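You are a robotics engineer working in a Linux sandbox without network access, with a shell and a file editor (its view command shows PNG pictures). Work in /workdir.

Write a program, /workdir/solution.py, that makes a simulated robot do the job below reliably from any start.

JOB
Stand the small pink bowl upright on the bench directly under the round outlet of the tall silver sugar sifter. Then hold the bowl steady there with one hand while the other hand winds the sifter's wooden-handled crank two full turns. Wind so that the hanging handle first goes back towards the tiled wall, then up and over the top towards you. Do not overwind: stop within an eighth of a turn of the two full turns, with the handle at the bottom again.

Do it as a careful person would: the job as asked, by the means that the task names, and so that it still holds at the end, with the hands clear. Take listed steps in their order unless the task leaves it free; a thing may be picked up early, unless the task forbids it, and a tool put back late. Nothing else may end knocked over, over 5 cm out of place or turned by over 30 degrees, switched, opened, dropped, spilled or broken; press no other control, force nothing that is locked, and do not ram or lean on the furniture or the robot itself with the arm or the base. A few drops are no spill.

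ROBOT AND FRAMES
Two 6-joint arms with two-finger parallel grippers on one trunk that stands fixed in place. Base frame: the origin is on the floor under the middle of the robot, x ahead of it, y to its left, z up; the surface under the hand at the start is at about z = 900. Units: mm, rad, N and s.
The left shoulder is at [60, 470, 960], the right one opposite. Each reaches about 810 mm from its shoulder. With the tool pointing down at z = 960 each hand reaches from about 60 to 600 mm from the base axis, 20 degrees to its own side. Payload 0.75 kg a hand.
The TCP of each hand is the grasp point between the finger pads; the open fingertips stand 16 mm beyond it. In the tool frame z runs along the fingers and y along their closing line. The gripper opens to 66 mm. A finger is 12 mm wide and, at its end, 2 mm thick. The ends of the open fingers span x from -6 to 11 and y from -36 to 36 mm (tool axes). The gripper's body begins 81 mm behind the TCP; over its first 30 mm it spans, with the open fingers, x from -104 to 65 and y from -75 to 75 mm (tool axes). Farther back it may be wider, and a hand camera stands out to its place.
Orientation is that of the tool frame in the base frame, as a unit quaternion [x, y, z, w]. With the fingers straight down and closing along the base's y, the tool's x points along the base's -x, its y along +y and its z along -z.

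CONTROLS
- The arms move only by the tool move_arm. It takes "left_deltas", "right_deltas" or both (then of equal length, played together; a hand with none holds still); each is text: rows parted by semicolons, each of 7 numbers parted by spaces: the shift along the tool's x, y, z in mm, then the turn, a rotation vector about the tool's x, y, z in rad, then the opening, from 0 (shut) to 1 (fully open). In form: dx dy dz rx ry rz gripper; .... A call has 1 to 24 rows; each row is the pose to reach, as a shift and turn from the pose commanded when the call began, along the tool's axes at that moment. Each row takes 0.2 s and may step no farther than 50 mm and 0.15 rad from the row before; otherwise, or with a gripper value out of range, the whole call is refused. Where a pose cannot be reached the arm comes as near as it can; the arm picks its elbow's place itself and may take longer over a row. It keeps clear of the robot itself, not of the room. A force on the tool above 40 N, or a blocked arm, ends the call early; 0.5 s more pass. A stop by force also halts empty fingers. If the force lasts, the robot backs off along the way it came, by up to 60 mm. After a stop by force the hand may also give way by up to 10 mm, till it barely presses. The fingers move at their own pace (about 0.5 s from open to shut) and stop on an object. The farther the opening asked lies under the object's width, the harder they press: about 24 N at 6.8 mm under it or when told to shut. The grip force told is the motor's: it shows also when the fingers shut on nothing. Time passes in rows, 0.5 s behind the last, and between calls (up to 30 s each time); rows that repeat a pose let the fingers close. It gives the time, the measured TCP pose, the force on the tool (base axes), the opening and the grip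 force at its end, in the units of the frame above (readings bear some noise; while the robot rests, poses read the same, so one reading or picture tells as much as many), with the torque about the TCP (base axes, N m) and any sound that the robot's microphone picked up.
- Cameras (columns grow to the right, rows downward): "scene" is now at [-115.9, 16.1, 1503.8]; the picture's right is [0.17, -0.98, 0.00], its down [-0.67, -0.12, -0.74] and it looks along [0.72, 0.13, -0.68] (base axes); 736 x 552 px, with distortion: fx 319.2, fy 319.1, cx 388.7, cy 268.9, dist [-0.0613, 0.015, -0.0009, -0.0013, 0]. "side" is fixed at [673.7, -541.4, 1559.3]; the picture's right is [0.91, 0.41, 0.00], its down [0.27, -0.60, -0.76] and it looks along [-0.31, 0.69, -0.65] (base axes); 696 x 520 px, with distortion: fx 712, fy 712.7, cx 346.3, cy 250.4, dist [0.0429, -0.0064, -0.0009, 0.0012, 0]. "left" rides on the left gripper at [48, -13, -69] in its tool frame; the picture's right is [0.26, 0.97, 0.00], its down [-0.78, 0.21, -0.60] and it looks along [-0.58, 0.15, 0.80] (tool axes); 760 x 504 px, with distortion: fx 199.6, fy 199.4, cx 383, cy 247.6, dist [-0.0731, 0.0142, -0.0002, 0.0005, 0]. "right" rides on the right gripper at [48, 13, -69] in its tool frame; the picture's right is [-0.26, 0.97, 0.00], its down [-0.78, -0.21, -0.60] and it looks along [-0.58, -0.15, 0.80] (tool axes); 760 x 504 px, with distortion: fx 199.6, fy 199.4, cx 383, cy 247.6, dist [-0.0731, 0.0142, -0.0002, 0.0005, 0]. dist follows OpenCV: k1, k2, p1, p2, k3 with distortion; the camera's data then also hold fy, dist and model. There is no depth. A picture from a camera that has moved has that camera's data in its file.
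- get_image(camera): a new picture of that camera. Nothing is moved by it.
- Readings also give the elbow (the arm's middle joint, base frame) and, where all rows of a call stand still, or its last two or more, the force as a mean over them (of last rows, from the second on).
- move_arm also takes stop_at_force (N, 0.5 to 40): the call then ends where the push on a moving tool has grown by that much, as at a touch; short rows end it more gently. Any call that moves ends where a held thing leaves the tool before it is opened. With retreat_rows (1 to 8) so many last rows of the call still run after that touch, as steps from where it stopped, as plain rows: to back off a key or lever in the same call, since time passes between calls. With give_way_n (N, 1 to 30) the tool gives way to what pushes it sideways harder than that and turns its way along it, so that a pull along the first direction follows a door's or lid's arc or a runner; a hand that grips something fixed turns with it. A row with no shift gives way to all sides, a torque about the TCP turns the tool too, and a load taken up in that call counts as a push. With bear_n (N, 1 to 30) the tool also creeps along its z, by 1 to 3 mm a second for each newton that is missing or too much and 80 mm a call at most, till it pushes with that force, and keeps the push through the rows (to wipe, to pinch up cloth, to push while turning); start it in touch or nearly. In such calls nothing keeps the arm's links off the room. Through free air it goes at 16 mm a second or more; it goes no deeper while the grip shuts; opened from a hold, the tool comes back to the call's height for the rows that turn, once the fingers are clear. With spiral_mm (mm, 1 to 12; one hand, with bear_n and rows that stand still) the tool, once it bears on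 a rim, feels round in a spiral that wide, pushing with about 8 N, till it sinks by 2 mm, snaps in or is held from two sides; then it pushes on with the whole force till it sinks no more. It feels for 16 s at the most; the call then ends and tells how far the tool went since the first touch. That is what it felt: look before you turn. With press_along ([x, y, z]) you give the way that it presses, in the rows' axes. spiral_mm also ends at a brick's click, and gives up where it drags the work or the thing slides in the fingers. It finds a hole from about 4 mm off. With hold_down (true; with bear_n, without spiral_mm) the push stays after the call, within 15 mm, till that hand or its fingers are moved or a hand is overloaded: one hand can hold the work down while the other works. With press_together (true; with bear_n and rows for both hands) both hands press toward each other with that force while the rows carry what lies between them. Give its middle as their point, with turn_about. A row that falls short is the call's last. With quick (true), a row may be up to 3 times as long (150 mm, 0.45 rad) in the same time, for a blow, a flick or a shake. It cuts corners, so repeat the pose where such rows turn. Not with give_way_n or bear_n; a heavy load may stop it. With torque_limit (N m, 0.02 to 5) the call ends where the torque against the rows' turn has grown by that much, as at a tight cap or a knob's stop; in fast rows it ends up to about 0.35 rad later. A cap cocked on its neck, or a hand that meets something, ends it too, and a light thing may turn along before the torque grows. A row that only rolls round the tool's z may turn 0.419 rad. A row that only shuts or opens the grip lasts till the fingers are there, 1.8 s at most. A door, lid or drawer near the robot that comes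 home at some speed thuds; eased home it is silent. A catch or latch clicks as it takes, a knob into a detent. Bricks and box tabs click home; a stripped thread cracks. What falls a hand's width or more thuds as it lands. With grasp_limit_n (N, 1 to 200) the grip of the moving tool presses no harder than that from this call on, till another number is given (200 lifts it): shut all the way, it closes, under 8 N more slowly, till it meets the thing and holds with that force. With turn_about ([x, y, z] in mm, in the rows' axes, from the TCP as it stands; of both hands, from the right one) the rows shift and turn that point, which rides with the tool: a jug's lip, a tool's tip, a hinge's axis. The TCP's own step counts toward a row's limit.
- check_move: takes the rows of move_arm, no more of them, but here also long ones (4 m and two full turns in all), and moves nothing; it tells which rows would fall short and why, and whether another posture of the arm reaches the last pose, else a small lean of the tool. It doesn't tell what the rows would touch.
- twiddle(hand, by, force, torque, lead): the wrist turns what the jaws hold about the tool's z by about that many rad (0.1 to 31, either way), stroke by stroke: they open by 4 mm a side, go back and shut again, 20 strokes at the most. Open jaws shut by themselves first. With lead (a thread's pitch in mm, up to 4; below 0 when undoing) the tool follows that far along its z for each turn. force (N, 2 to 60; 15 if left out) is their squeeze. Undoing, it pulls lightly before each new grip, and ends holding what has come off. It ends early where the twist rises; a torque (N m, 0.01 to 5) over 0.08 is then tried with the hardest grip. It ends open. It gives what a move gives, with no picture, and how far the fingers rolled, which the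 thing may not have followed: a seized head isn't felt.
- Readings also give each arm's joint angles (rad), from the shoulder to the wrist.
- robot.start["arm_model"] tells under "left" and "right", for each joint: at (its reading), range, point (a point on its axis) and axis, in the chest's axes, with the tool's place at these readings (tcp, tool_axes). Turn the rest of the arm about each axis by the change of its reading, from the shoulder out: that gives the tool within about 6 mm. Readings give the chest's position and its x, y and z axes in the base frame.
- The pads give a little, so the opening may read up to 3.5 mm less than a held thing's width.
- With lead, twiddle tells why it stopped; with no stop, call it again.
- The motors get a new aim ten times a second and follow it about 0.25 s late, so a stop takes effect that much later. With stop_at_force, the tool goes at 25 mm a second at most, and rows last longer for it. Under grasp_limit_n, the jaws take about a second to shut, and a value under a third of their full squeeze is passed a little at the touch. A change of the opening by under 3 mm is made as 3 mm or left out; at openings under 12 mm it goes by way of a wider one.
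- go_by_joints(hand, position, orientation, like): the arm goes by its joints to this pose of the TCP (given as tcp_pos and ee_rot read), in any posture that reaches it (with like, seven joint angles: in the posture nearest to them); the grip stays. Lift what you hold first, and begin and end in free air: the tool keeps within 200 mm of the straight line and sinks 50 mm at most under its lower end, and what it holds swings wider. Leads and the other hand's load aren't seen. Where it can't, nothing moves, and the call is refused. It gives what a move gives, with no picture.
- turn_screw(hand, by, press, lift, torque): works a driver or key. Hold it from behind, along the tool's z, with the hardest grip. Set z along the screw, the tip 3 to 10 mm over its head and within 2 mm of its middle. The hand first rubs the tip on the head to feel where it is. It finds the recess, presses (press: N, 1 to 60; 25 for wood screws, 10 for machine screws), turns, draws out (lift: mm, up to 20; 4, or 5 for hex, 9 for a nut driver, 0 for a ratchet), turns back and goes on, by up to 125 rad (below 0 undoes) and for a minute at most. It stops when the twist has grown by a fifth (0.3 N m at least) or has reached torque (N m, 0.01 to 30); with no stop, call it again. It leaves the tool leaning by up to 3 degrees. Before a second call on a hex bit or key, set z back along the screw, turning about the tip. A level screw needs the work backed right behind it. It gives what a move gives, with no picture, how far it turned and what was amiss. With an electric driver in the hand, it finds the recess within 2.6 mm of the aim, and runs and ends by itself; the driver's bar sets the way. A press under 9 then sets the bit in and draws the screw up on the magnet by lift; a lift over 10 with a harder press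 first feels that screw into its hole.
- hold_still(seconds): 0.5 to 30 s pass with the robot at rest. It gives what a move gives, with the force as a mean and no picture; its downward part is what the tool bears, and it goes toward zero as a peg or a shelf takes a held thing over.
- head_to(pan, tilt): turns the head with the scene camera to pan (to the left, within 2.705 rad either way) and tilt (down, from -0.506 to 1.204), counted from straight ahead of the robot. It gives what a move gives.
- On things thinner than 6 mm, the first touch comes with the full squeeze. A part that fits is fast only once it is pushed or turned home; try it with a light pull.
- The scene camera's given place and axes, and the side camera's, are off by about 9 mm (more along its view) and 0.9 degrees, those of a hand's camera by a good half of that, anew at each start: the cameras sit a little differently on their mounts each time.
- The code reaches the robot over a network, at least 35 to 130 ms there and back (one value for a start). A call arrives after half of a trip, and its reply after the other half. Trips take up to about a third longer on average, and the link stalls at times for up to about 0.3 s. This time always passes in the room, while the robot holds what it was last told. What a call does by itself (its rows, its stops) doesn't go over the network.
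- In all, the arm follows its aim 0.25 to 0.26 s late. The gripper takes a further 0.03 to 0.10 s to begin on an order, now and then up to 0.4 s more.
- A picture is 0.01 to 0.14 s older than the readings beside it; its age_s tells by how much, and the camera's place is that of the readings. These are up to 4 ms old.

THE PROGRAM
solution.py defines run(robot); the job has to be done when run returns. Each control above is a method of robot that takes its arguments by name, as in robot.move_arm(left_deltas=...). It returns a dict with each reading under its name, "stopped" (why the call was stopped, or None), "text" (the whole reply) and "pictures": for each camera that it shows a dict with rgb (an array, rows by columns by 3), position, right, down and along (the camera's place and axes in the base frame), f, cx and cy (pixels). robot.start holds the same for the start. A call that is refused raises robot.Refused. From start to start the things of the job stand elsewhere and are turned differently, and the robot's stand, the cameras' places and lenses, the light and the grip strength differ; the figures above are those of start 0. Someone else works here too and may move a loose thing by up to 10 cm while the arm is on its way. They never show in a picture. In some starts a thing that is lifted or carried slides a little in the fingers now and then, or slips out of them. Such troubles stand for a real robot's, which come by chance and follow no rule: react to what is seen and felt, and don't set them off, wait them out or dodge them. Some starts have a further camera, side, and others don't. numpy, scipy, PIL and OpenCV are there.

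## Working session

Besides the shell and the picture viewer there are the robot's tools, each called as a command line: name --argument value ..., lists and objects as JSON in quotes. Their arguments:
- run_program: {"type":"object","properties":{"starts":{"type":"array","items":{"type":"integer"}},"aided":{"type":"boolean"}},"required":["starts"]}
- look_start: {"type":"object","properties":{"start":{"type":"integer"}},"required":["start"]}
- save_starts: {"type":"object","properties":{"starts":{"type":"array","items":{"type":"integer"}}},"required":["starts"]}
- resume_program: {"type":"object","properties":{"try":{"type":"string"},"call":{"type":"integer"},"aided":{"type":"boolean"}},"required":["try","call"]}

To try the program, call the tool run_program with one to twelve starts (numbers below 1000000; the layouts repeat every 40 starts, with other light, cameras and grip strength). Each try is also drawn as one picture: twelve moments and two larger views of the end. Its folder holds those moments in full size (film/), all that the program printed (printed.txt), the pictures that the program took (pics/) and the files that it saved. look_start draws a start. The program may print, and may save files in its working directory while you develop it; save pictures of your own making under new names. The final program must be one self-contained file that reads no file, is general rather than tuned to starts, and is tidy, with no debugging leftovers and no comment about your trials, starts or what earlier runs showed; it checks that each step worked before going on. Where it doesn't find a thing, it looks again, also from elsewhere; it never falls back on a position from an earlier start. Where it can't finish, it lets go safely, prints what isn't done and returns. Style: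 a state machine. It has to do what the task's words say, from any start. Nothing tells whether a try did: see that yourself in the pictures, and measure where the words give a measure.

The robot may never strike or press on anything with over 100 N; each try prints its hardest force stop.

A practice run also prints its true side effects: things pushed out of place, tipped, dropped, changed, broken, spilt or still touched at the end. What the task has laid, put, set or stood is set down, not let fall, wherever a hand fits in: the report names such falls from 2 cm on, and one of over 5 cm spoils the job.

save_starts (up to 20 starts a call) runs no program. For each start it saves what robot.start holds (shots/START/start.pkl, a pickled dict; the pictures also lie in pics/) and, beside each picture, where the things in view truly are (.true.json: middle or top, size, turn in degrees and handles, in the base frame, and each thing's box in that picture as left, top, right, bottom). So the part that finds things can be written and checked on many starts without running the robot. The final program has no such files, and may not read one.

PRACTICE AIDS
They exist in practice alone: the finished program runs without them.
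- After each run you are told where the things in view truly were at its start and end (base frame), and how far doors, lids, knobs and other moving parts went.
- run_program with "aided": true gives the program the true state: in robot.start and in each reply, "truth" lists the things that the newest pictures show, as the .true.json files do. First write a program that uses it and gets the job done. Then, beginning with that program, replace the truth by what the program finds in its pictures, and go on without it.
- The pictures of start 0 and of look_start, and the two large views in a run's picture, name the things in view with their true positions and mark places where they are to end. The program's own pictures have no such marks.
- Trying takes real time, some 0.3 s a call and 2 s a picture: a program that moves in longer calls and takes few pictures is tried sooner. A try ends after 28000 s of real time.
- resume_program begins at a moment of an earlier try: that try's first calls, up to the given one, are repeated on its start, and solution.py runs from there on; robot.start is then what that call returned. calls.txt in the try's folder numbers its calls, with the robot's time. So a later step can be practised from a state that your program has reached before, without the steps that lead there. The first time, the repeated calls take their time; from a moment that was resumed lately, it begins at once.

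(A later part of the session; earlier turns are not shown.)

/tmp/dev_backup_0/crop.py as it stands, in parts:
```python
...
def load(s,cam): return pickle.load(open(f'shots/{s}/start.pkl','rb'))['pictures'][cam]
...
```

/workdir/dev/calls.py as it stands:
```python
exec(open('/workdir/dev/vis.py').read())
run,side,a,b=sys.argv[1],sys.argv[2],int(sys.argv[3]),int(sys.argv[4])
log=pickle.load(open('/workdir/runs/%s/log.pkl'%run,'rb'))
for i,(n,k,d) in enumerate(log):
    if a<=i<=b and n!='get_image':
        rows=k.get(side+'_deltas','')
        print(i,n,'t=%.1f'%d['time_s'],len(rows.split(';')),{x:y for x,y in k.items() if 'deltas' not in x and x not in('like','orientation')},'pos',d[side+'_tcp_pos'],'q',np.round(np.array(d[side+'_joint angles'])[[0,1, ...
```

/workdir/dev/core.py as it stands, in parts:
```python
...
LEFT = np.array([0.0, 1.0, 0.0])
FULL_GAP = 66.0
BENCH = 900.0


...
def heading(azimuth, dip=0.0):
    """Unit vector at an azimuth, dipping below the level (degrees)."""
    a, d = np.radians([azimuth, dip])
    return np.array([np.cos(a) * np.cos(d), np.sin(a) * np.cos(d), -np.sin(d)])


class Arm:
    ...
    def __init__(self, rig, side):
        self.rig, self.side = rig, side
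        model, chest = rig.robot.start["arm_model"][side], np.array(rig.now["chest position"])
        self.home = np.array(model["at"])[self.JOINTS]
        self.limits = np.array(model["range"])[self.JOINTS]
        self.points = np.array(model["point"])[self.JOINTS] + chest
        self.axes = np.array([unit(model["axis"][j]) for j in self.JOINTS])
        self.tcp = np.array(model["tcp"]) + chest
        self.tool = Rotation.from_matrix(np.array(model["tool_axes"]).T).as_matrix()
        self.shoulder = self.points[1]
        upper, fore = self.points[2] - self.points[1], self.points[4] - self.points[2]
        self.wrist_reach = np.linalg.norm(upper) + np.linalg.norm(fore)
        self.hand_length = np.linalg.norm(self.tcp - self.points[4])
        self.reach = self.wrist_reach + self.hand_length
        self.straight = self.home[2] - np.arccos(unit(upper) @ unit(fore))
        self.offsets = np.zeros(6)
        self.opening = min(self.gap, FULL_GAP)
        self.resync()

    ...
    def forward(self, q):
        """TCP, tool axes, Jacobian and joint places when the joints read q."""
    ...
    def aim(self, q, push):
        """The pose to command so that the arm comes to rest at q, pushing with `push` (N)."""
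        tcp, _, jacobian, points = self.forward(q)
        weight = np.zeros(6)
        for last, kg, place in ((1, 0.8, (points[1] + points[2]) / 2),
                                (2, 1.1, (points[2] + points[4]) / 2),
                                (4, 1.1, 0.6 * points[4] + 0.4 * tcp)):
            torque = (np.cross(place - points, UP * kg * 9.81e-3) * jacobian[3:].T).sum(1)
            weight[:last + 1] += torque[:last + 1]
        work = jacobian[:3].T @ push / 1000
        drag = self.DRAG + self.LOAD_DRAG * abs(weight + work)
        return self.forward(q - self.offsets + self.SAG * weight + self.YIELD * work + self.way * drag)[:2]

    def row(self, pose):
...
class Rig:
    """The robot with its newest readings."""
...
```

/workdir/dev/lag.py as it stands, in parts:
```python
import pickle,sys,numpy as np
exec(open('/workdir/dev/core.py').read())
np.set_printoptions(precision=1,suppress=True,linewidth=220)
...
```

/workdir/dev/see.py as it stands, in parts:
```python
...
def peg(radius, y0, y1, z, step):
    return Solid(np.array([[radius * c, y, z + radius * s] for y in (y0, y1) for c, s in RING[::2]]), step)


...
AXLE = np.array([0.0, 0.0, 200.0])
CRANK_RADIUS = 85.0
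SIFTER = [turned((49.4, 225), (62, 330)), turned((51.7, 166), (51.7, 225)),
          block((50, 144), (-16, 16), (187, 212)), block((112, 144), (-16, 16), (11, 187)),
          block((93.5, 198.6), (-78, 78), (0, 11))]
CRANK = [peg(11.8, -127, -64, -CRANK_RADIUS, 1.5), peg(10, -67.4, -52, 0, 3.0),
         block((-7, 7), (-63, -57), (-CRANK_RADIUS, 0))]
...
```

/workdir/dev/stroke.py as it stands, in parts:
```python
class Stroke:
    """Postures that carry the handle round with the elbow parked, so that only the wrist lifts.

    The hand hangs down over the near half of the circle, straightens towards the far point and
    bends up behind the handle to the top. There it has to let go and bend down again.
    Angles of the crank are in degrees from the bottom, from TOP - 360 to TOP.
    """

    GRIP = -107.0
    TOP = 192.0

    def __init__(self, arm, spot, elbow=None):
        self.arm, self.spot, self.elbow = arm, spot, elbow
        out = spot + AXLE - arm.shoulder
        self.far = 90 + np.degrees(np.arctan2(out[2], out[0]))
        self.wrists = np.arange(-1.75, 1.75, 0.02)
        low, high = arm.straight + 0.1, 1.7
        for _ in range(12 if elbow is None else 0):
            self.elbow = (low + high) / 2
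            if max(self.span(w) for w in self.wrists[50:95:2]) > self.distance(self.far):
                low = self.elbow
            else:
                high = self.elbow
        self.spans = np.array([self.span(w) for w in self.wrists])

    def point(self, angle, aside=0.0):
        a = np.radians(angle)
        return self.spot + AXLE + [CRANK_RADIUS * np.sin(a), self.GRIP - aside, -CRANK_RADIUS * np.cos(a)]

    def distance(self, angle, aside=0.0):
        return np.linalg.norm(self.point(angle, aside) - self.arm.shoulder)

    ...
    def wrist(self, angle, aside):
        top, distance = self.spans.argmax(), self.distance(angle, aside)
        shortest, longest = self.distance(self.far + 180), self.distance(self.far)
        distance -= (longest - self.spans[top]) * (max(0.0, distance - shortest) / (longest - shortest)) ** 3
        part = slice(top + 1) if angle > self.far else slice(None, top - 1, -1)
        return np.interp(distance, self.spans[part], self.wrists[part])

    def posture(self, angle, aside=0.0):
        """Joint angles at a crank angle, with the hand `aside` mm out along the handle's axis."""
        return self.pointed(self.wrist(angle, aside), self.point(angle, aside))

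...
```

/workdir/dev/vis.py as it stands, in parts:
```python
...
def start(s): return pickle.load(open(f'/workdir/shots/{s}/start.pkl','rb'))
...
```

```bash
cd /workdir; python dev/calls.py 018_start11 left 17 81 | cut -d'|' -f1; python - <<'EOF'
import pickle
log=pickle.load(open('/workdir/runs/018_start11/log.pkl','rb'))
for i,(n,k,d) in enumerate(log[:85]):
    for t in d.get('truth',[]) or []:
        if t['name']=='small bowl' and n=='get_image': print(i,t['centre'],t.get('tilt'),end='; ')
EOF
```

```text
17 move_arm t=33.0 5 {} pos [429.6, 30.3, 949.3] q [  864.   449.  1407.    38.   747. -2862.] gap 30.0 
18 move_arm t=33.9 1 {} pos [427.9, 30.9, 944.7] q [  864.   450.  1419.    42.   737. -2862.] gap 30.0 
19 move_arm t=34.7 1 {} pos [431.1, 30.6, 948.1] q [  859.   452.  1403.    47.   747. -2873.] gap 30.0 
20 move_arm t=35.6 1 {} pos [428.7, 31.2, 944.3] q [  860.   454.  1412.    45.   744. -2868.] gap 30.0 
22 move_arm t=37.0 1 {} pos [424.2, 36.3, 946.0] q [  862.   428.  1450.    45.   731. -2873.] gap 30.0 
23 move_arm t=39.8 2 {'grasp_limit_n': 20} pos [422.8, 36.6, 946.9] q [  864.   422.  1454.    42.   730. -2869.] gap 5.2 
24 move_arm t=41.2 2 {} pos [422.9, 35.7, 960.2] q [  864.   412.  1426.    42.   770. -2868.] gap 3.4 
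26 move_arm t=44.1 7 {} pos [494.9, 68.8, 961.5] q [  733.   499.  1279.    49.   826. -2875.] gap 3.3 
28 move_arm t=46.3 4 {} pos [527.1, 88.0, 961.5] q [  675.   543.  1204.    40.   857. -2869.] gap 3.3 
29 move_arm t=47.2 1 {} pos [528.3, 89.9, 961.3] q [  670.   538.  1216.    49.   845. -2871.] gap 3.3 
31 move_arm t=49.1 3 {} pos [531.7, 91.3, 959.9] q [  665.   534.  1234.    49.   810. -2875.] gap 3.6 
32 move_arm t=50.3 3 {} pos [531.5, 91.0, 959.7] q [  668.   527.  1251.    38.   787. -2864.] gap 3.6 
33 move_arm t=51.4 2 {} pos [531.3, 91.0, 959.7] q [  668.   524.  1258.    38.   777. -2862.] gap 3.4 
34 move_arm t=52.2 1 {} pos [528.4, 90.9, 960.2] q [  674.   513.  1278.    33.   763. -2855.] gap 3.4 
35 move_arm t=53.5 2 {} pos [523.5, 89.2, 956.0] q [  681.   513.  1288.    31.   764. -2855.] gap 30.4 
36 move_arm t=55.3 6 {} pos [491.2, 109.3, 990.5] q [  691.   356.  1421.    24.   792. -2838.] gap 30.4 
37 go_by_joints t=56.1 1 {'hand': 'left', 'position': [487.9876406913962, 109.1736349873662, 1015.0576283098853]} pos [491.1, 109.4, 990.7] q [  691.   356.  1422.    24.   794. -2838.] gap 30.4 
39 move_arm t=58.0 3 {} pos [462.4, 132.9, 998.3] q [  744.   143.  1820.  -340.   375. -2463.] gap 30.4 
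40 move_arm t=58.9 1 {} pos [466.6, 132.9, 1013.5] q [  737.   134.  1780.  -295.   415. -2522.] gap 30.4 
42 move_arm t=61.4 4 {} pos [507.7, 109.0, 978.7] q [  714.   318.  1646.  -298.   356. -2517.] gap 30.4 
44 move_arm t=63.9 4 {} pos [530.6, 92.8, 950.7] q [  709.   438.  1553.  -311.   328. -2508.] gap 30.4 
45 move_arm t=64.9 1 {} pos [532.7, 94.3, 949.7] q [  703.   442.  1552.  -305.   325. -2515.] gap 30.4 
47 move_arm t=67.5 2 {'grasp_limit_n': 20} pos [533.7, 92.7, 952.3] q [  705.   442.  1550.  -326.   314. -2491.] gap 9.3 
48 move_arm t=69.1 2 {} pos [533.0, 93.4, 957.2] q [  702.   435.  1532.  -260.   351. -2564.] gap 7.0 
49 move_arm t=70.0 1 {} pos [533.9, 92.5, 962.3] q [  703.   433.  1518.  -260.   368. -2562.] gap 7.0 
51 move_arm t=73.2 7 {} pos [595.4, 108.3, 969.4] q [  621.   552.  1304.  -211.   438. -2621.] gap 0.0 
52 move_arm t=74.4 2 {} pos [595.0, 108.5, 968.9] q [  621.   552.  1304.  -209.   442. -2621.] gap 30.0 
53 move_arm t=76.3 6 {} pos [554.4, 128.5, 1022.2] q [  635.   342.  1477.  -218.   454. -2602.] gap 30.0 
54 go_by_joints t=77.1 1 {'hand': 'left', 'position': [551.2557032658342, 129.26963872066602, 1034.7283350362318]} pos [552.6, 130.4, 1018.8] q [  637.   342.  1480.  -229.   468. -2595.] gap 30.0 
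56 move_arm t=79.5 2 {} pos [513.4, 135.4, 1018.0] q [  674.   234.  1635.  -257.   438. -2557.] gap 30.0 
58 move_arm t=82.2 4 {} pos [552.3, 114.8, 977.8] q [  660.   415.  1501.  -276.   391. -2543.] gap 30.0 
60 move_arm t=84.7 4 {} pos [577.7, 99.3, 954.9] q [  653.   538.  1377.  -265.   389. -2560.] gap 30.0 
61 move_arm t=85.5 1 {} pos [577.3, 100.7, 949.0] q [  649.   539.  1395.  -265.   367. -2559.] gap 30.0 
62 move_arm t=86.4 1 {} pos [578.5, 100.7, 952.3] q [  648.   539.  1382.  -248.   382. -2581.] gap 30.0 
64 move_arm t=89.3 2 {'grasp_limit_n': 20} pos [579.0, 101.4, 954.9] q [  648.   538.  1377.  -251.   389. -2576.] gap 7.9 
65 move_arm t=90.5 2 {} pos [578.9, 101.7, 961.6] q [  646.   531.  1361.  -227.   419. -2604.] gap 6.9 
66 move_arm t=91.4 1 {} pos [579.6, 101.2, 966.0] q [  648.   529.  1346.  -225.   438. -2606.] gap 6.9 
68 move_arm t=94.7 7 {} pos [650.5, 118.8, 969.5] q [  564.   717.  1002.  -169.   588. -2672.] gap 6.9 
69 move_arm t=95.6 1 {} pos [650.1, 118.1, 964.1] q [  565.   721.  1014.  -176.   574. -2662.] gap 6.9 
71 move_arm t=97.5 1 {} pos [647.4, 112.5, 967.0] q [  578.   721.  1005.  -194.   581. -2642.] gap 6.9 
73 move_arm t=99.6 1 {} pos [642.6, 120.8, 962.1] q [  567.   693.  1068.  -183.   555. -2656.] gap 6.9 
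74 move_arm t=100.4 1 {} pos [644.1, 120.2, 969.0] q [  567.   691.  1051.  -176.   569. -2660.] gap 6.9 
76 move_arm t=102.6 2 {} pos [644.2, 120.0, 964.4] q [  567.   695.  1063.  -178.   550. -2660.] gap 6.9 
77 move_arm t=103.5 1 {} pos [643.9, 120.6, 961.3] q [  565.   695.  1072.  -178.   543. -2660.] gap 6.9 
78 move_arm t=104.7 2 {} pos [644.8, 121.8, 961.5] q [  565.   695.  1072.  -194.   541. -2644.] gap 29.8 
80 move_arm t=109.0 2 {'grasp_limit_n': 10} pos [645.1, 121.4, 962.1] q [  565.   695.  1072.  -188.   538. -2646.] gap 3.4 
7 [404.0, 3.0, 928.0] 0; 10 [404.0, 3.0, 928.0] 0; 12 [404.0, 3.0, 928.0] 0; 14 [404.0, 3.0, 928.0] 0; 16 [404.0, 3.0, 928.0] 0; 21 [404.0, 3.0, 928.0] 0; 25 [403.0, 2.0, 935.0] 3; 27 [477.0, 32.0, 928.0] 1; 30 [513.0, 52.0, 928.0] 1; 38 [511.0, 54.0, 928.0] 0; 41 [511.0, 54.0, 928.0] 0; 43 [511.0, 54.0, 928.0] 0; 46 [511.0, 54.0, 928.0] 0; 50 [522.0, 50.0, 936.0] 6; 55 [560.0, 60.0, 928.0] 0; 57 [560.0, 60.0, 928.0] 0; 59 [560.0, 60.0, 928.0] 0; 63 [560.0, 60.0, 928.0] 0; 67 [569.0, 58.0, 938.0] 3; 70 [643.0, 75.0, 936.0] 3; 72 [641.0, 69.0, 939.0] 3; 75 [638.0, 77.0, 941.0] 3; 79 [639.0, 77.0, 928.0] 0; 81 [633.0, 79.0, 928.0] 0; 84 [633.0, 79.0, 928.0] 0; 
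```

```bash
cd /workdir; python - <<'EOF'
s=open('dev/core.py').read()
s=s.replace("        self.offsets = np.zeros(6)\n","        self.offsets, self.bias = np.zeros(6), np.zeros(6)\n")
s=s.replace("        return self.forward(q - self.offsets + self.SAG * weight + self.YIELD * work + self.way * drag)[:2]\n",
'''        lead = self.SAG * weight + self.YIELD * work + self.way * drag + self.bias
        return self.forward(q - self.offsets + lead)[:2]

    def learn(self, gain):
        """Bias the waist and the shoulder by a part of what the hand misses its goal by."""
        tcp, _, jacobian, _ = self.forward(self.goal)
        change = np.linalg.lstsq(jacobian[:3, :2], tcp - self.position, rcond=None)[0]
        self.bias[:2] = np.clip(self.bias[:2] + gain * change * [1, self.way[1] > 0], [-0.015, -0.05], 0.015)
''')
open('dev/core.py','w').write(s)

s=open('dev/stroke.py').read()
s=s.replace('''    GRIP = -107.0
    TOP = 192.0
''','''    TOP = 192.0
    CLEAR = -180.0
''')
s=s.replace('''        self.wrists = np.arange(-1.75, 1.75, 0.02)
''','''        self.overlap = arm.reach + FINGERTIP - np.linalg.norm(self.circle(self.far, HANDLE_END) - arm.shoulder)
        self.wrists = np.arange(-1.75, 1.75, 0.02)
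''')
s=s.replace('''    def point(self, angle, aside=0.0):
        a = np.radians(angle)
        return self.spot + AXLE + [CRANK_RADIUS * np.sin(a), self.GRIP - aside, -CRANK_RADIUS * np.cos(a)]
''','''    def circle(self, angle, y):
        a = np.radians(angle)
        return self.spot + AXLE + [CRANK_RADIUS * np.sin(a), y, -CRANK_RADIUS * np.cos(a)]

    def point(self, angle, aside=0.0):
        """Where the TCP aims: on the handle, nearer its end where reach is short, or (aside 1) clear of it."""
        y = HANDLE_END + np.interp(angle, [-20, 70], [28, np.clip(0.5 * self.overlap + 3, 1, 22)])
        return self.circle(angle, y + aside * (self.CLEAR - y))
''')
s=s.replace("self.distance(self.far + 180), self.distance(self.far)","self.distance(self.far - 180), self.distance(self.far)")
s=s.replace('''        """Joint angles at a crank angle, with the hand `aside` mm out along the handle's axis."""
''','')
s=s.replace("(longest - shortest)) ** 3","(longest - shortest)) ** 4")
open('dev/stroke.py','w').write(s)

s=open('dev/core.py').read()
s=s.replace("FULL_GAP = 66.0\n","FULL_GAP = 66.0\nFINGERTIP = 15.0\n")
open('dev/core.py','w').write(s)
s=open('dev/see.py').read()
s=s.replace("CRANK_RADIUS = 85.0\n","CRANK_RADIUS, HANDLE_END = 85.0, -127.0\n").replace("peg(11.8, -127, -64,","peg(11.8, HANDLE_END, -64,")
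open('dev/see.py','w').write(s)
EOF
cat > /tmp/t1.py <<'EOF'
exec(open('/workdir/dev/vis.py').read()); exec(open('/workdir/dev/stroke.py').read())
class Fake:
    def __init__(s,st): s.start=st
rig=Rig(Fake(start(0))); arm=rig.right
print(arm.reach, arm.wrist_reach, arm.points, arm.limits)
for xy in ((590,120),(640,70),(640,120),(690,70)):
    S=Stroke(arm,np.array([*xy,900.])); print(xy,'elbow %.2f far %.0f overlap %.1f'%(S.elbow,S.far,S.overlap))
    for a in list(range(-168,0,42))+list(range(0,193,12)):
        q=S.posture(a); p,R=arm.forward(q)[:2]; t=heading(0,-a)
        print('  %4d'%a,np.round(q*100),'tangent in tool',np.round(R.T@t*100),'axis in tool',np.round(R.T@LEFT*100),'end in tool',np.round(R.T@(S.circle(a,-127)-p)))
EOF
python /tmp/t1.py
```

```text
805.6082687470682 605.884108966635 [[  60.  -470.   911.9]
 [  60.  -470.   960. ]
 [ 121.4 -364.8 1240.5]
 [ 218.7 -198.  1292.7]
 [ 267.4 -114.6 1318.8]
 [ 266.4 -116.  1214. ]] [[-3.1  3.1]
 [-1.8  1.2]
 [ 0.   3.1]
 [-3.1  3.1]
 [-1.8  2.2]
 [-3.1  3.1]]
(590, 120) elbow 0.53 far 105 overlap 36.2
  -168 [ 70.  71.  53.  37.  69. 162.] tangent in tool [ 57. -66. -48.] axis in tool [64. -0. 77.] end in tool [-18.  -0. -21.]
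  -126 [ 72.  68.  53.  40. 101. 197.] tangent in tool [-27. -94.  23.] axis in tool [66.  0. 75.] end in tool [-18.   0. -21.]
   -84 [ 73.  74.  53.  40. 116. 214.] tangent in tool [-67. -22.  71.] axis in tool [73. -0. 68.] end in tool [-20.   0. -19.]
   -42 [ 70.  83.  53.  40. 110. 209.] tangent in tool [-58.  48.  66.] axis in tool [75.  0. 66.] end in tool [-21.   0. -18.]
     0 [ 67.  91.  53.  40.  85. 187.] tangent in tool [-38.  83.  40.] axis in tool [73.  0. 69.] end in tool [-19.   0. -18.]
    12 [ 66.  93.  53.  39.  76. 179.] tangent in tool [-33.  88.  35.] axis in tool [72.  0. 69.] end in tool [-18.   0. -18.]
    24 [ 66.  94.  53.  34.  65. 172.] tangent in tool [-28.  91.  30.] axis in tool [73.  0. 68.] end in tool [-18.   0. -17.]
    36 [ 66.  95.  53.  25.  54. 171.] tangent in tool [-23.  94.  26.] axis in tool [76.  0. 65.] end in tool [-18.  -0. -16.]
    48 [ 67.  96.  53.  13.  42. 172.] tangent in tool [-18.  96.  23.] axis in tool [78.  0. 63.] end in tool [-18.  -0. -14.]
    60 [ 67.  97.  53.   5.  30. 170.] tangent in tool [-14.  97.  18.] axis in tool [79.  0. 62.] end in tool [-17.  -0. -14.]
    72 [ 67.  98.  53.   1.  18. 165.] tangent in tool [-10.  99.  13.] axis in tool [79.  0. 62.] end in tool [-17.  -0. -13.]
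    84 [ 67.  99.  53.   0.   6. 157.] tangent in tool [-6. 99.  8.] axis in tool [79.  0. 62.] end in tool [-17.  -0. -13.]
    96 [ 67. 100.  53.  -0.  -7. 148.] tangent in tool [ -3. 100.   3.] axis in tool [79. -0. 61.] end in tool [-17.  -0. -13.]
   108 [ 67. 101.  53.  -2. -20. 140.] tangent in tool [  1. 100.  -1.] axis in tool [80.  0. 61.] end in tool [-17.   0. -13.]
   120 [ 67. 102.  53.  -7. -33. 136.] tangent in tool [  4. 100.  -6.] axis in tool [80.  0. 60.] end in tool [-17.   0. -13.]
   132 [ 66. 103.  53. -17. -46. 137.] tangent in tool [  8.  99. -10.] axis in tool [79.  0. 61.] end in tool [-17.   0. -13.]
   144 [ 65. 104.  53. -29. -58. 138.] tangent in tool [ 12.  98. -15.] axis in tool [78.  0. 63.] end in tool [-16.   0. -13.]
   156 [ 65. 104.  53. -37. -70. 135.] tangent in tool [ 16.  97. -19.] axis in tool [76. -0. 65.] end in tool [-16.   0. -14.]
   168 [ 65. 106.  53. -40. -82. 127.] tangent in tool [ 20.  95. -24.] axis in tool [77. -0. 64.] end in tool [-16.  -0. -14.]
   180 [ 65. 107.  53. -40. -94. 118.] tangent in tool [ 24.  92. -30.] axis in tool [78. -0. 62.] end in tool [-17.  -0. -13.]
   192 [  66.  109.   53.  -40. -105.  110.] tangent in tool [ 28.  88. -38.] axis in tool [80. -0. 60.] end in tool [-17.  -0. -13.]
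(640, 70) elbow 0.30 far 104 overlap 23.6
  -168 [ 59.  83.  30.  40.  83. 157.] tangent in tool [ 56. -65. -51.] axis in tool [68. -0. 74.] end in tool [-19.  -0. -21.]
  -126 [ 61.  80.  30.  40. 116. 192.] tangent in tool [-23. -95.  22.] axis in tool [70. -0. 71.] end in tool [-20.   0. -20.]
   -84 [ 61.  86.  30.  40. 131. 208.] tangent in tool [-63. -26.  73.] axis in tool [76.  0. 65.] end in tool [-21.   0. -18.]
   -42 [ 59.  95.  30.  40. 124. 203.] tangent in tool [-56.  45.  69.] axis in tool [77.  0. 63.] end in tool [-22.   0. -18.]
     0 [ 56. 103.  30.  40.  98. 181.] tangent in tool [-39.  81.  45.] axis in tool [75. -0. 66.] end in tool [-19.   0. -16.]
    12 [ 55. 104.  30.  40.  88. 172.] tangent in tool [-34.  86.  38.] axis in tool [75. -0. 66.] end in tool [-17.   0. -15.]
    24 [ 55. 106.  30.  39.  77. 164.] tangent in tool [-29.  90.  33.] axis in tool [75.  0. 66.] end in tool [-16.  -0. -14.]
    36 [ 55. 107.  30.  35.  66. 158.] tangent in tool [-24.  93.  29.] axis in tool [77.  0. 64.] end in tool [-15.  -0. -13.]
    48 [ 56. 108.  30.  25.  54. 157.] tangent in tool [-19.  95.  25.] axis in tool [80.  0. 60.] end in tool [-14.  -0. -11.]
    60 [ 57. 108.  30.  13.  42. 160.] tangent in tool [-14.  97.  20.] axis in tool [82. -0. 57.] end in tool [-13.  -0.  -9.]
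    72 [ 57. 109.  30.   5.  30. 160.] tangent in tool [-9. 99. 14.] axis in tool [84. -0. 55.] end in tool [-12.  -0.  -8.]
    84 [ 57. 110.  30.   1.  17. 156.] tangent in tool [-6. 99.  9.] axis in tool [84.  0. 54.] end in tool [-12.  -0.  -8.]
    96 [ 57. 112.  30.   0.   3. 149.] tangent in tool [ -2. 100.   3.] axis in tool [84.  0. 54.] end in tool [-12.  -0.  -8.]
   108 [ 57. 113.  30.  -0. -10. 142.] tangent in tool [  1. 100.  -2.] axis in tool [85. -0. 53.] end in tool [-13.   0.  -8.]
   120 [ 58. 114.  30.  -2. -24. 136.] tangent in tool [  5. 100.  -8.] axis in tool [86. -0. 51.] end in tool [-13.   0.  -8.]
   132 [ 58. 115.  30.  -9. -37. 135.] tangent in tool [  8.  99. -13.] axis in tool [86.  0. 51.] end in tool [-13.   0.  -8.]
   144 [ 57. 116.  30. -21. -50. 139.] tangent in tool [ 11.  98. -18.] axis in tool [85.  0. 53.] end in tool [-13.   0.  -8.]
   156 [ 56. 117.  30. -33. -63. 141.] tangent in tool [ 15.  96. -23.] axis in tool [83. -0. 56.] end in tool [-12.   0.  -8.]
   168 [ 55. 118.  30. -39. -76. 138.] tangent in tool [ 20.  94. -28.] axis in tool [82. -0. 57.] end in tool [-12.   0.  -8.]
   180 [ 55. 118.  33. -40. -88. 131.] tangent in tool [ 24.  91. -35.] axis in tool [82. -0. 57.] end in tool [-12.   0.  -8.]
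   192 [  56.  118.   37.  -40. -101.  123.] tangent in tool [ 28.  86. -42.] axis in tool [83. -0. 55.] end in tool [-12.   0.  -8.]
(640, 120) elbow 0.30 far 104 overlap -3.4
  -168 [ 68.  89.  30.  28.  57. 149.] tangent in tool [ 65. -44. -62.] axis in tool [69. -0. 73.] end in tool [-19.   1. -18.]
  -126 [ 68.  85.  30.  40.  94. 180.] tangent in tool [-10. -99.   8.] axis in tool [64.  0. 77.] end in tool [-18.   0. -22.]
   -84 [ 68.  90.  30.  40. 111. 201.] tangent in tool [-66. -40.  63.] axis in tool [69.  0. 72.] end in tool [-19.   0. -20.]
   -42 [ 66.  99.  30.  40. 103. 195.] tangent in tool [-67.  30.  68.] axis in tool [71.  0. 70.] end in tool [-20.   0. -20.]
     0 [ 63. 107.  30.  39.  76. 170.] tangent in tool [-52.  67.  53.] axis in tool [71.  0. 70.] end in tool [-16.   0. -15.]
    12 [ 62. 109.  30.  35.  66. 164.] tangent in tool [-46.  73.  50.] axis in tool [73.  0. 68.] end in tool [-13.   1. -11.]
    24 [ 63. 110.  30.  26.  55. 163.] tangent in tool [-40.  79.  47.] axis in tool [76. -0. 65.] end in tool [-11.   1.  -7.]
    36 [ 63. 112.  30.  15.  44. 164.] tangent in tool [-34.  83.  43.] axis in tool [79.  0. 62.] end in tool [-9.  2. -2.]
    48 [ 63. 112.  30.   7.  34. 164.] tangent in tool [-28.  88.  38.] axis in tool [80.  0. 59.] end in tool [-6.  2.  3.]
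    60 [ 62. 113.  30.   3.  25. 162.] tangent in tool [-22.  92.  31.] axis in tool [81. -0. 58.] end in tool [-3.  3.  8.]
    72 [ 61. 113.  30.   1.  17. 158.] tangent in tool [-16.  96.  23.] axis in tool [82. -0. 58.] end in tool [-1.  2. 13.]
    84 [ 61. 113.  30.   0.   8. 152.] tangent in tool [-10.  98.  15.] axis in tool [82. -0. 57.] end in tool [-1.  2. 17.]
    96 [ 61. 113.  30.  -0.  -0. 147.] tangent in tool [ -4. 100.   6.] axis in tool [82.  0. 57.] end in tool [-1.  1. 19.]
   108 [ 61. 113.  30.  -0.  -8. 142.] tangent in tool [  2. 100.  -4.] axis in tool [83. -0. 56.] end in tool [-1. -0. 19.]
   120 [ 62. 113.  30.  -1. -16. 137.] tangent in tool [  9.  99. -13.] axis in tool [83. -0. 55.] end in tool [-1. -1. 17.]
   132 [ 62. 113.  30.  -3. -24. 133.] tangent in tool [ 14.  97. -22.] axis in tool [84.  0. 55.] end in tool [-1. -2. 14.]
   144 [ 63. 114.  30.  -7. -34. 131.] tangent in tool [ 19.  94. -30.] axis in tool [84. -0. 54.] end in tool [-0. -2. 11.]
   156 [ 63. 115.  30. -16. -45. 132.] tangent in tool [ 24.  90. -36.] axis in tool [84. -0. 55.] end in tool [-1. -2.  7.]
   168 [ 62. 116.  30. -28. -57. 135.] tangent in tool [ 28.  87. -40.] axis in tool [82.  0. 57.] end in tool [-1. -2.  3.]
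   180 [ 61. 118.  30. -37. -69. 134.] tangent in tool [ 33.  83. -45.] axis in tool [81.  0. 59.] end in tool [-1. -1.  1.]
   192 [ 61. 118.  32. -39. -82. 128.] tangent in tool [ 37.  78. -50.] axis in tool [80. -0. 59.] end in tool [-1. -0. -0.]
(690, 70) elbow 0.30 far 103 overlap -18.4
  -168 [ 60.  91.  30.  20.  49. 148.] tangent in tool [ 59. -35. -72.] axis in tool [77. -0. 64.] end in tool [-22.   2. -14.]
  -126 [ 58.  86.  30.  40.  91. 167.] tangent in tool [  -1. -100.    1.] axis in tool [69.  0. 73.] end in tool [-19.   0. -20.]
   -84 [ 58.  90.  30.  40. 108. 187.] tangent in tool [-60. -50.  63.] axis in tool [72.  0. 69.] end in tool [-20.   0. -19.]
   -42 [ 57. 100.  30.  40.  99. 181.] tangent in tool [-66.  19.  73.] axis in tool [74.  0. 67.] end in tool [-21.   0. -19.]
     0 [ 55. 109.  30.  36.  67. 159.] tangent in tool [-53.  56.  63.] axis in tool [77.  0. 64.] end in tool [-17.   1. -13.]
    12 [ 55. 111.  30.  27.  56. 159.] tangent in tool [-47.  63.  62.] axis in tool [80. -0. 60.] end in tool [-15.   1.  -9.]
    24 [ 56. 113.  30.  14.  43. 162.] tangent in tool [-40.  69.  60.] axis in tool [83. -0. 56.] end in tool [-12.   2.  -3.]
    36 [ 55. 115.  30.   6.  31. 163.] tangent in tool [-35.  75.  56.] axis in tool [85.  0. 53.] end in tool [-9.  3.  3.]
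    48 [ 54. 116.  30.   1.  19. 161.] tangent in tool [-31.  80.  51.] axis in tool [86. -0. 52.] end in tool [-6.  3. 10.]
    60 [ 54. 117.  30.   0.   9. 156.] tangent in tool [-26.  86.  44.] axis in tool [86. -0. 51.] end in tool [-3.  2. 18.]
    72 [ 53. 118.  30.  -0.  -1. 151.] tangent in tool [-21.  91.  37.] axis in tool [87.  0. 50.] end in tool [-1.  1. 25.]
    84 [ 53. 117.  30.  -0.  -5. 148.] tangent in tool [-14.  96.  24.] axis in tool [87.  0. 49.] end in tool [-1.  0. 31.]
    96 [ 53. 115.  30.  -0.  -5. 147.] tangent in tool [-5. 99.  9.] axis in tool [87.  0. 49.] end in tool [-1.  0. 34.]
   108 [ 53. 113.  30.  -0.  -5. 146.] tangent in tool [  4. 100.  -7.] axis in tool [87. -0. 49.] end in tool [-1.  0. 34.]
   120 [ 53. 110.  30.  -0.  -5. 144.] tangent in tool [ 13.  96. -23.] axis in tool [87. -0. 49.] end in tool [-1.  0. 31.]
   132 [ 54. 109.  30.  -0.  -8. 142.] tangent in tool [ 21.  91. -36.] axis in tool [87.  0. 49.] end in tool [-1. -1. 26.]
   144 [ 55. 111.  30.  -1. -20. 137.] tangent in tool [ 24.  87. -43.] axis in tool [87.  0. 49.] end in tool [-0. -2. 19.]
   156 [ 55. 112.  30.  -6. -32. 135.] tangent in tool [ 27.  82. -50.] axis in tool [88. -0. 48.] end in tool [-0. -3. 13.]
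   168 [ 55. 114.  30. -17. -46. 138.] tangent in tool [ 31.  78. -54.] axis in tool [87. -0. 50.] end in tool [-0. -2.  7.]
   180 [ 54. 116.  30. -30. -59. 143.] tangent in tool [ 36.  74. -57.] axis in tool [85. -0. 53.] end in tool [-1. -2.  3.]
   192 [ 53. 118.  30. -38. -73. 141.] tangent in tool [ 40.  69. -60.] axis in tool [83.  0. 56.] end in tool [-1. -1.  1.]
```

```bash
cd /workdir; grep -n "bias\|def learn" dev/core.py; grep -n "CLEAR\|overlap" dev/stroke.py dev/job.py; sed -n '/def carry_bowl/,$p' dev/job.py | head -60
```

```text
63:        self.offsets, self.bias = np.zeros(6), np.zeros(6)
149:        lead = self.SAG * weight + self.YIELD * work + self.way * drag + self.bias
152:    def learn(self, gain):
156:        self.bias[:2] = np.clip(self.bias[:2] + gain * change * [1, self.way[1] > 0], [-0.015, -0.05], 0.015)
dev/stroke.py:12:    CLEAR = -180.0
dev/stroke.py:18:        self.overlap = arm.reach + FINGERTIP - np.linalg.norm(self.circle(self.far, HANDLE_END) - arm.shoulder)
dev/stroke.py:35:        y = HANDLE_END + np.interp(angle, [-20, 70], [28, np.clip(0.5 * self.overlap + 3, 1, 22)])
dev/stroke.py:36:        return self.circle(angle, y + aside * (self.CLEAR - y))
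dev/job.py:14:    CLEAR = 75.0
dev/job.py:207:        self.right.follow([self.stroke.posture(a, self.CLEAR) for a in phases])
dev/job.py:221:            self.right.follow(self.stroke.flip(self.phase, self.CLEAR))
dev/job.py:277:        arm.follow([arm.goal] * 2 + [self.stroke.posture(self.phase, aside) for aside in (0, 20, 45, self.CLEAR)])
    def carry_bowl(self):
        """Carry the bowl just above the bench, to the gate before the sifter or from there under the outlet."""
        arm, eye = self.left, self.left_eye
        shift = self.LIFT * UP
        for _ in range(10):
            place = arm.position + shift
            if not arm.settle(place, rim_pose(arm, self.bowl + shift, self.dip)[1], 3, 12):
                return self.back_off
            self.bowl = self.bowl + shift
            moved = self.watch(30)
            if moved is None or moved > 15:
                break
            rest = (eye.seen + (0 if self.homing else self.GATE) - self.bowl) * [1, 1, 0]
            if np.linalg.norm(rest) < (3 if self.homing else 10):
                break
            shift = rest * min(1, 80 / np.linalg.norm(rest)) + (place - arm.position) * UP
        drop = self.LIFT
        if self.homing:
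            drop = np.clip(self.bowl[2] - eye.seen[2], drop - 8, drop + 6)
        if not arm.settle(arm.position - (drop - 1) * UP, arm.forward(arm.goal)[1], 2, 4):
            return self.back_off
        self.bowl = self.bowl - drop * UP
        return self.check_bowl

    def check_bowl(self):
        """Let the bowl stand by itself and see where it is; under the outlet, take hold of it again."""
        arm = self.left
        arm.grip(30)
        if self.watch(40) is None:
            return self.back_off
        miss = np.linalg.norm((self.bowl - self.left_eye.seen)[:2])
        print("miss", miss)  #dbg
        if miss > 10:
            self.withdraw()
            return self.take_bowl
        arm.grip(0, 10)
        moved, self.hold = self.watch(30), arm.gap
        if moved is None or moved > 8 or not 1 < self.hold < 14:
            return self.back_off
        return self.face_crank

    def face_crank(self):
        """Bring the open right hand to the plane beside the handle's end."""
        if self.stroke is None:
            self.right_eye.expect(self.left_eye.spot, 7)
            self.stroke = Stroke(self.right, self.right_eye.spot)
            self.right.opening = 50
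            self.right.swing(self.stroke.posture(self.phase, 90))
        return self.find_crank

    def see_crank(self, guess, slack):
        """Take a picture with the right hand and note the crank's angle, if it shows near the guess."""
        eye = self.right_eye
        eye.look()
        angle = eye.sight(guess, min(slack, 8))
        if angle is not None and (slack > 8 or eye.crank_scores([angle])[0] < 0.27):
            angles = guess + np.arange(-3 * slack, 3 * slack)
            angle = eye.sight(angles[eye.crank_scores(angles).argmax()], 2)
        self.stroke = Stroke(self.right, eye.spot, self.stroke.elbow)
        note_crank(self, angle)  #dbg
```

```bash
cd /workdir/dev && wc -l *.py && cat core.py
```

```text
   41 bowl.py
   19 build.py
    7 calls.py
  258 core.py
   21 crop.py
   24 e1.py
   26 e2.py
   22 e3.py
   60 e4.py
   16 e5.py
   38 e6.py
   31 fitw.py
   12 id1.py
   22 id2.py
  301 job.py
   23 kin.py
   26 lag.py
    5 lg.py
   77 lib0.py
   10 mont.py
   25 off.py
   12 ov.py
   20 replay.py
  332 see.py
   68 shape.py
   64 spy.py
   91 stroke.py
   11 summ.py
    8 tile.py
   29 tri.py
   46 vis.py
   11 werr.py
   19 wind0.py
   69 wind1.py
 1844 total
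import cv2
import numpy as np
from scipy.spatial import ConvexHull
from scipy.spatial.transform import Rotation

UP = np.array([0.0, 0.0, 1.0])
LEFT = np.array([0.0, 1.0, 0.0])
FULL_GAP = 66.0
FINGERTIP = 15.0
BENCH = 900.0


def unit(v):
    return np.asarray(v, float) / np.linalg.norm(v)


def turn(rotvec):
    return cv2.Rodrigues(np.asarray(rotvec, float))[0]


def rotvec(matrix):
    return Rotation.from_matrix(matrix).as_rotvec()


def tool_frame(along, closing):
    """Tool axes as columns, for fingers that point `along` and shut on `closing`."""
    z = unit(along)
    y = unit(closing - z * (closing @ z))
    return np.column_stack([np.cross(y, z), y, z])


def heading(azimuth, dip=0.0):
    """Unit vector at an azimuth, dipping below the level (degrees)."""
    a, d = np.radians([azimuth, dip])
    return np.array([np.cos(a) * np.cos(d), np.sin(a) * np.cos(d), -np.sin(d)])


class Arm:
    """One arm: kinematics, and moves that allow for its sag and friction."""

    JOINTS = [0, 1, 3, 4, 5, 6]
    # Per joint: yield (rad / N m), sag (rad / N m of weight), friction (rad, rad / N m).
    YIELD = 1 / np.array([180.0, 208.0, 370.0, 60.0, 87.0, 30.0])
    SAG = np.array([0, 2.7, 1.3, 0, 5.0, 0]) / 1000
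    DRAG = np.array([2.5, 12.0, 9.5, 0, 5.0, 0]) / 1000
    LOAD_DRAG = np.array([0.85, 0.85, 0, 0, 0, 0]) / 1000

    def __init__(self, rig, side):
        self.rig, self.side = rig, side
        model, chest = rig.robot.start["arm_model"][side], np.array(rig.now["chest position"])
        self.home = np.array(model["at"])[self.JOINTS]
        self.limits = np.array(model["range"])[self.JOINTS]
        self.points = np.array(model["point"])[self.JOINTS] + chest
        self.axes = np.array([unit(model["axis"][j]) for j in self.JOINTS])
        self.tcp = np.array(model["tcp"]) + chest
        self.tool = Rotation.from_matrix(np.array(model["tool_axes"]).T).as_matrix()
        self.shoulder = self.points[1]
        upper, fore = self.points[2] - self.points[1], self.points[4] - self.points[2]
        self.wrist_reach = np.linalg.norm(upper) + np.linalg.norm(fore)
        self.hand_length = np.linalg.norm(self.tcp - self.points[4])
        self.reach = self.wrist_reach + self.hand_length
        self.straight = self.home[2] - np.arccos(unit(upper) @ unit(fore))
        self.offsets, self.bias = np.zeros(6), np.zeros(6)
        self.opening = min(self.gap, FULL_GAP)
        self.resync()

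    @property
    def reading(self):
        return (np.array(self.rig.now[self.side + "_tcp_pos"]),
                Rotation.from_quat(self.rig.now[self.side + "_ee_rot"]).as_matrix())

    @property
    def position(self):
        return self.truly(*self.reading)[0]

    @property
    def frame(self):
        return self.truly(*self.reading)[1]

    @property
    def angles(self):
        return np.array(self.rig.now[self.side + "_joint angles"])[self.JOINTS]

    @property
    def gap(self):
        return self.rig.now[self.side + "_finger_gap"]

    def truly(self, position, axes):
        """Where a thing on the hand is, allowing for the joints' offsets, given where it is read to be."""
        read, true = self.forward(self.angles - self.offsets), self.forward(self.angles)
        lean = true[1] @ read[1].T
        return true[0] + lean @ (position - read[0]), lean @ axes

    def resync(self):
        """Take the measured pose as the commanded one, as the robot does after a stop."""
        self.sent = self.reading
        self.goal = self.angles
        self.way = np.zeros(6)
        self.trim = np.zeros(3)

    def anchor(self):
        """In free air: command the present pose outright, so that the command is known."""
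        pose = self.aim(self.goal, np.zeros(3))
        try:
            self.rig.call("go_by_joints", hand=self.side, position=pose[0].tolist(),
                          orientation=Rotation.from_matrix(pose[1]).as_quat().tolist(),
                          like=list(self.rig.now[self.side + "_joint angles"]))
            self.sent = pose
        except self.rig.robot.Refused:
            pass

    def forward(self, q):
        """TCP, tool axes, Jacobian and joint places when the joints read q."""
        r, t, points, axes = np.eye(3), np.zeros(3), [], []
        for point, axis, angle in zip(self.points, self.axes, q + self.offsets - self.home):
            points.append(r @ point + t)
            axes.append(r @ axis)
            step = turn(axes[-1] * angle)
            r, t = step @ r, step @ (t - points[-1]) + points[-1]
        tcp, points, axes = r @ self.tcp + t, np.array(points), np.array(axes)
        return tcp, r @ self.tool, np.vstack([np.cross(axes, tcp - points).T, axes.T]), points

    def solve(self, position, frame, seed):
        """Elbow-up angles near `seed` for a pose, and by how many mm they miss it."""
        q, weight = np.array(seed, float), np.array([1, 1, 1, 200, 200, 200.0])
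        low, high = self.limits[:, 0] + 0.03, self.limits[:, 1] - 0.03
        low[2] = self.straight + 0.04
        for _ in range(50):
            tcp, axes, jacobian, _ = self.forward(q)
            miss = weight * np.r_[position - tcp, rotvec(frame @ axes.T)]
            jacobian = jacobian * weight[:, None]
            step = np.linalg.solve(jacobian.T @ jacobian + 25 * np.eye(6), jacobian.T @ miss)
            q = np.clip(q + step * min(1.0, 0.3 / (abs(step).max() + 1e-9)), low, high)
            if np.linalg.norm(miss) < 0.05:
                break
        return q, np.linalg.norm(miss)

    def aim(self, q, push):
        """The pose to command so that the arm comes to rest at q, pushing with `push` (N)."""
        tcp, _, jacobian, points = self.forward(q)
        weight = np.zeros(6)
        for last, kg, place in ((1, 0.8, (points[1] + points[2]) / 2),
                                (2, 1.1, (points[2] + points[4]) / 2),
                                (4, 1.1, 0.6 * points[4] + 0.4 * tcp)):
            torque = (np.cross(place - points, UP * kg * 9.81e-3) * jacobian[3:].T).sum(1)
            weight[:last + 1] += torque[:last + 1]
        work = jacobian[:3].T @ push / 1000
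        drag = self.DRAG + self.LOAD_DRAG * abs(weight + work)
        lead = self.SAG * weight + self.YIELD * work + self.way * drag + self.bias
        return self.forward(q - self.offsets + lead)[:2]

    def learn(self, gain):
        """Bias the waist and the shoulder by a part of what the hand misses its goal by."""
        tcp, _, jacobian, _ = self.forward(self.goal)
        change = np.linalg.lstsq(jacobian[:3, :2], tcp - self.position, rcond=None)[0]
        self.bias[:2] = np.clip(self.bias[:2] + gain * change * [1, self.way[1] > 0], [-0.015, -0.05], 0.015)

    def row(self, pose):
        position, frame = self.sent
        values = [*(frame.T @ (pose[0] - position)), *rotvec(frame.T @ pose[1]), self.opening / FULL_GAP]
        return " ".join("%.4f" % v for v in values)

    def send(self, poses, **options):
        """Command these poses, one a row. False if the robot stopped on the way."""
        rows, last = [], self.sent
        for pose in poses:
            shift, spin = pose[0] - last[0], rotvec(last[1].T @ pose[1])
            parts = int(max(np.linalg.norm(shift) / 48, np.linalg.norm(spin) / 0.145)) + 1
            rows += [(last[0] + shift * k / parts, last[1] @ turn(spin * k / parts))
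                     for k in range(1, parts + 1)]
            last = pose
        for first in range(0, len(rows), 24):
            batch = rows[first:first + 24]
            text = "; ".join(self.row(pose) for pose in batch)
            reply = self.rig.call("move_arm", **{self.side + "_deltas": text}, **options)
            self.sent = batch[-1]
            if reply["stopped"]:
                self.resync()
                return False
        return True

    def follow(self, path, pushes=None, **options):
        """Go through a list of joint angles."""
        poses = []
        for k, q in enumerate(path):
            moving = abs(q - self.goal) > 5e-4
            self.way = np.where(moving, np.sign(q - self.goal), self.way)
            if moving[1] != moving[2]:
                self.way[1:3] = np.where(moving[1:3], 1, 0.5) * self.way[1 if moving[1] else 2]
            self.goal = q
            poses.append(self.aim(q, np.zeros(3) if pushes is None else pushes[k]))
        return self.send(poses, **options)

    def swing(self, q):
        """Go to the angles q by turning every joint evenly.

        Near full stretch, shoulder and elbow turning against each other read as a great force,
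        so there they take turns, the one that lifts first.
        """
        corners, change = [self.goal], q - self.goal
        stairs = int(abs(change[2]) / 0.22) + 1
        for step in np.linspace(self.goal, q, stairs + 1)[1:]:
            if change[1] * change[2] < 0 and min(step[2], corners[-1][2]) < 0.85:
                lowering = np.arange(6) == (1 if change[1] > 0 else 2)
                corners += [np.where(lowering, corners[-1], step)] * 2 + [step]
            corners.append(step)
        path = []
        for a, b in zip(corners[:-1], corners[1:]):
            travel = np.linalg.norm(self.forward(b)[0] - self.forward(a)[0])
            path += list(np.linspace(a, b, int(max(abs(b - a).max() / 0.11, travel / 36)) + 2)[1:])
        self.trim = np.zeros(3)
        return self.follow(path)

    def plan(self, poses):
        path, q = [], self.goal
        for position, frame in poses:
            q, _ = self.solve(position, frame, q)
            path.append(q)
        return path

    def line(self, position, frame, stride=20.0, **options):
        """Move the TCP straight to a pose."""
        start, axes = self.forward(self.goal)[:2]
        shift, spin = position + self.trim - start, rotvec(axes.T @ frame)
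        steps = int(max(np.linalg.norm(shift) / stride, np.linalg.norm(spin) / 0.1)) + 1
        poses = [(start + shift * k / steps, axes @ turn(spin * k / steps))
                 for k in range(1, steps + 1)]
        return self.follow(self.plan(poses), **options)

    def settle(self, position, frame, within=2.0, stride=20.0):
        """Move straight to a pose and correct until the readings agree with it."""
        for _ in range(4):
            if not self.line(position, frame, stride):
                return False
            miss = position - self.position
            if np.linalg.norm(miss) < within:
                break
            self.trim = np.clip(self.trim + 0.8 * miss, -15, 15)
        return np.linalg.norm(miss) < 3 * within + 4

    def grip(self, gap, force=None):
        """Open or shut the fingers where the hand is."""
        self.opening = gap
        options = {} if force is None else {"grasp_limit_n": force}
        return self.send([self.sent] * 2, **options)


class Rig:
    """The robot with its newest readings."""

    def __init__(self, robot):
        self.robot, self.now = robot, robot.start
        self.left, self.right = Arm(self, "left"), Arm(self, "right")

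    def call(self, name, **arguments):
        reply = getattr(self.robot, name)(**arguments)
        self.now = {**self.now, **reply}
        return reply
```

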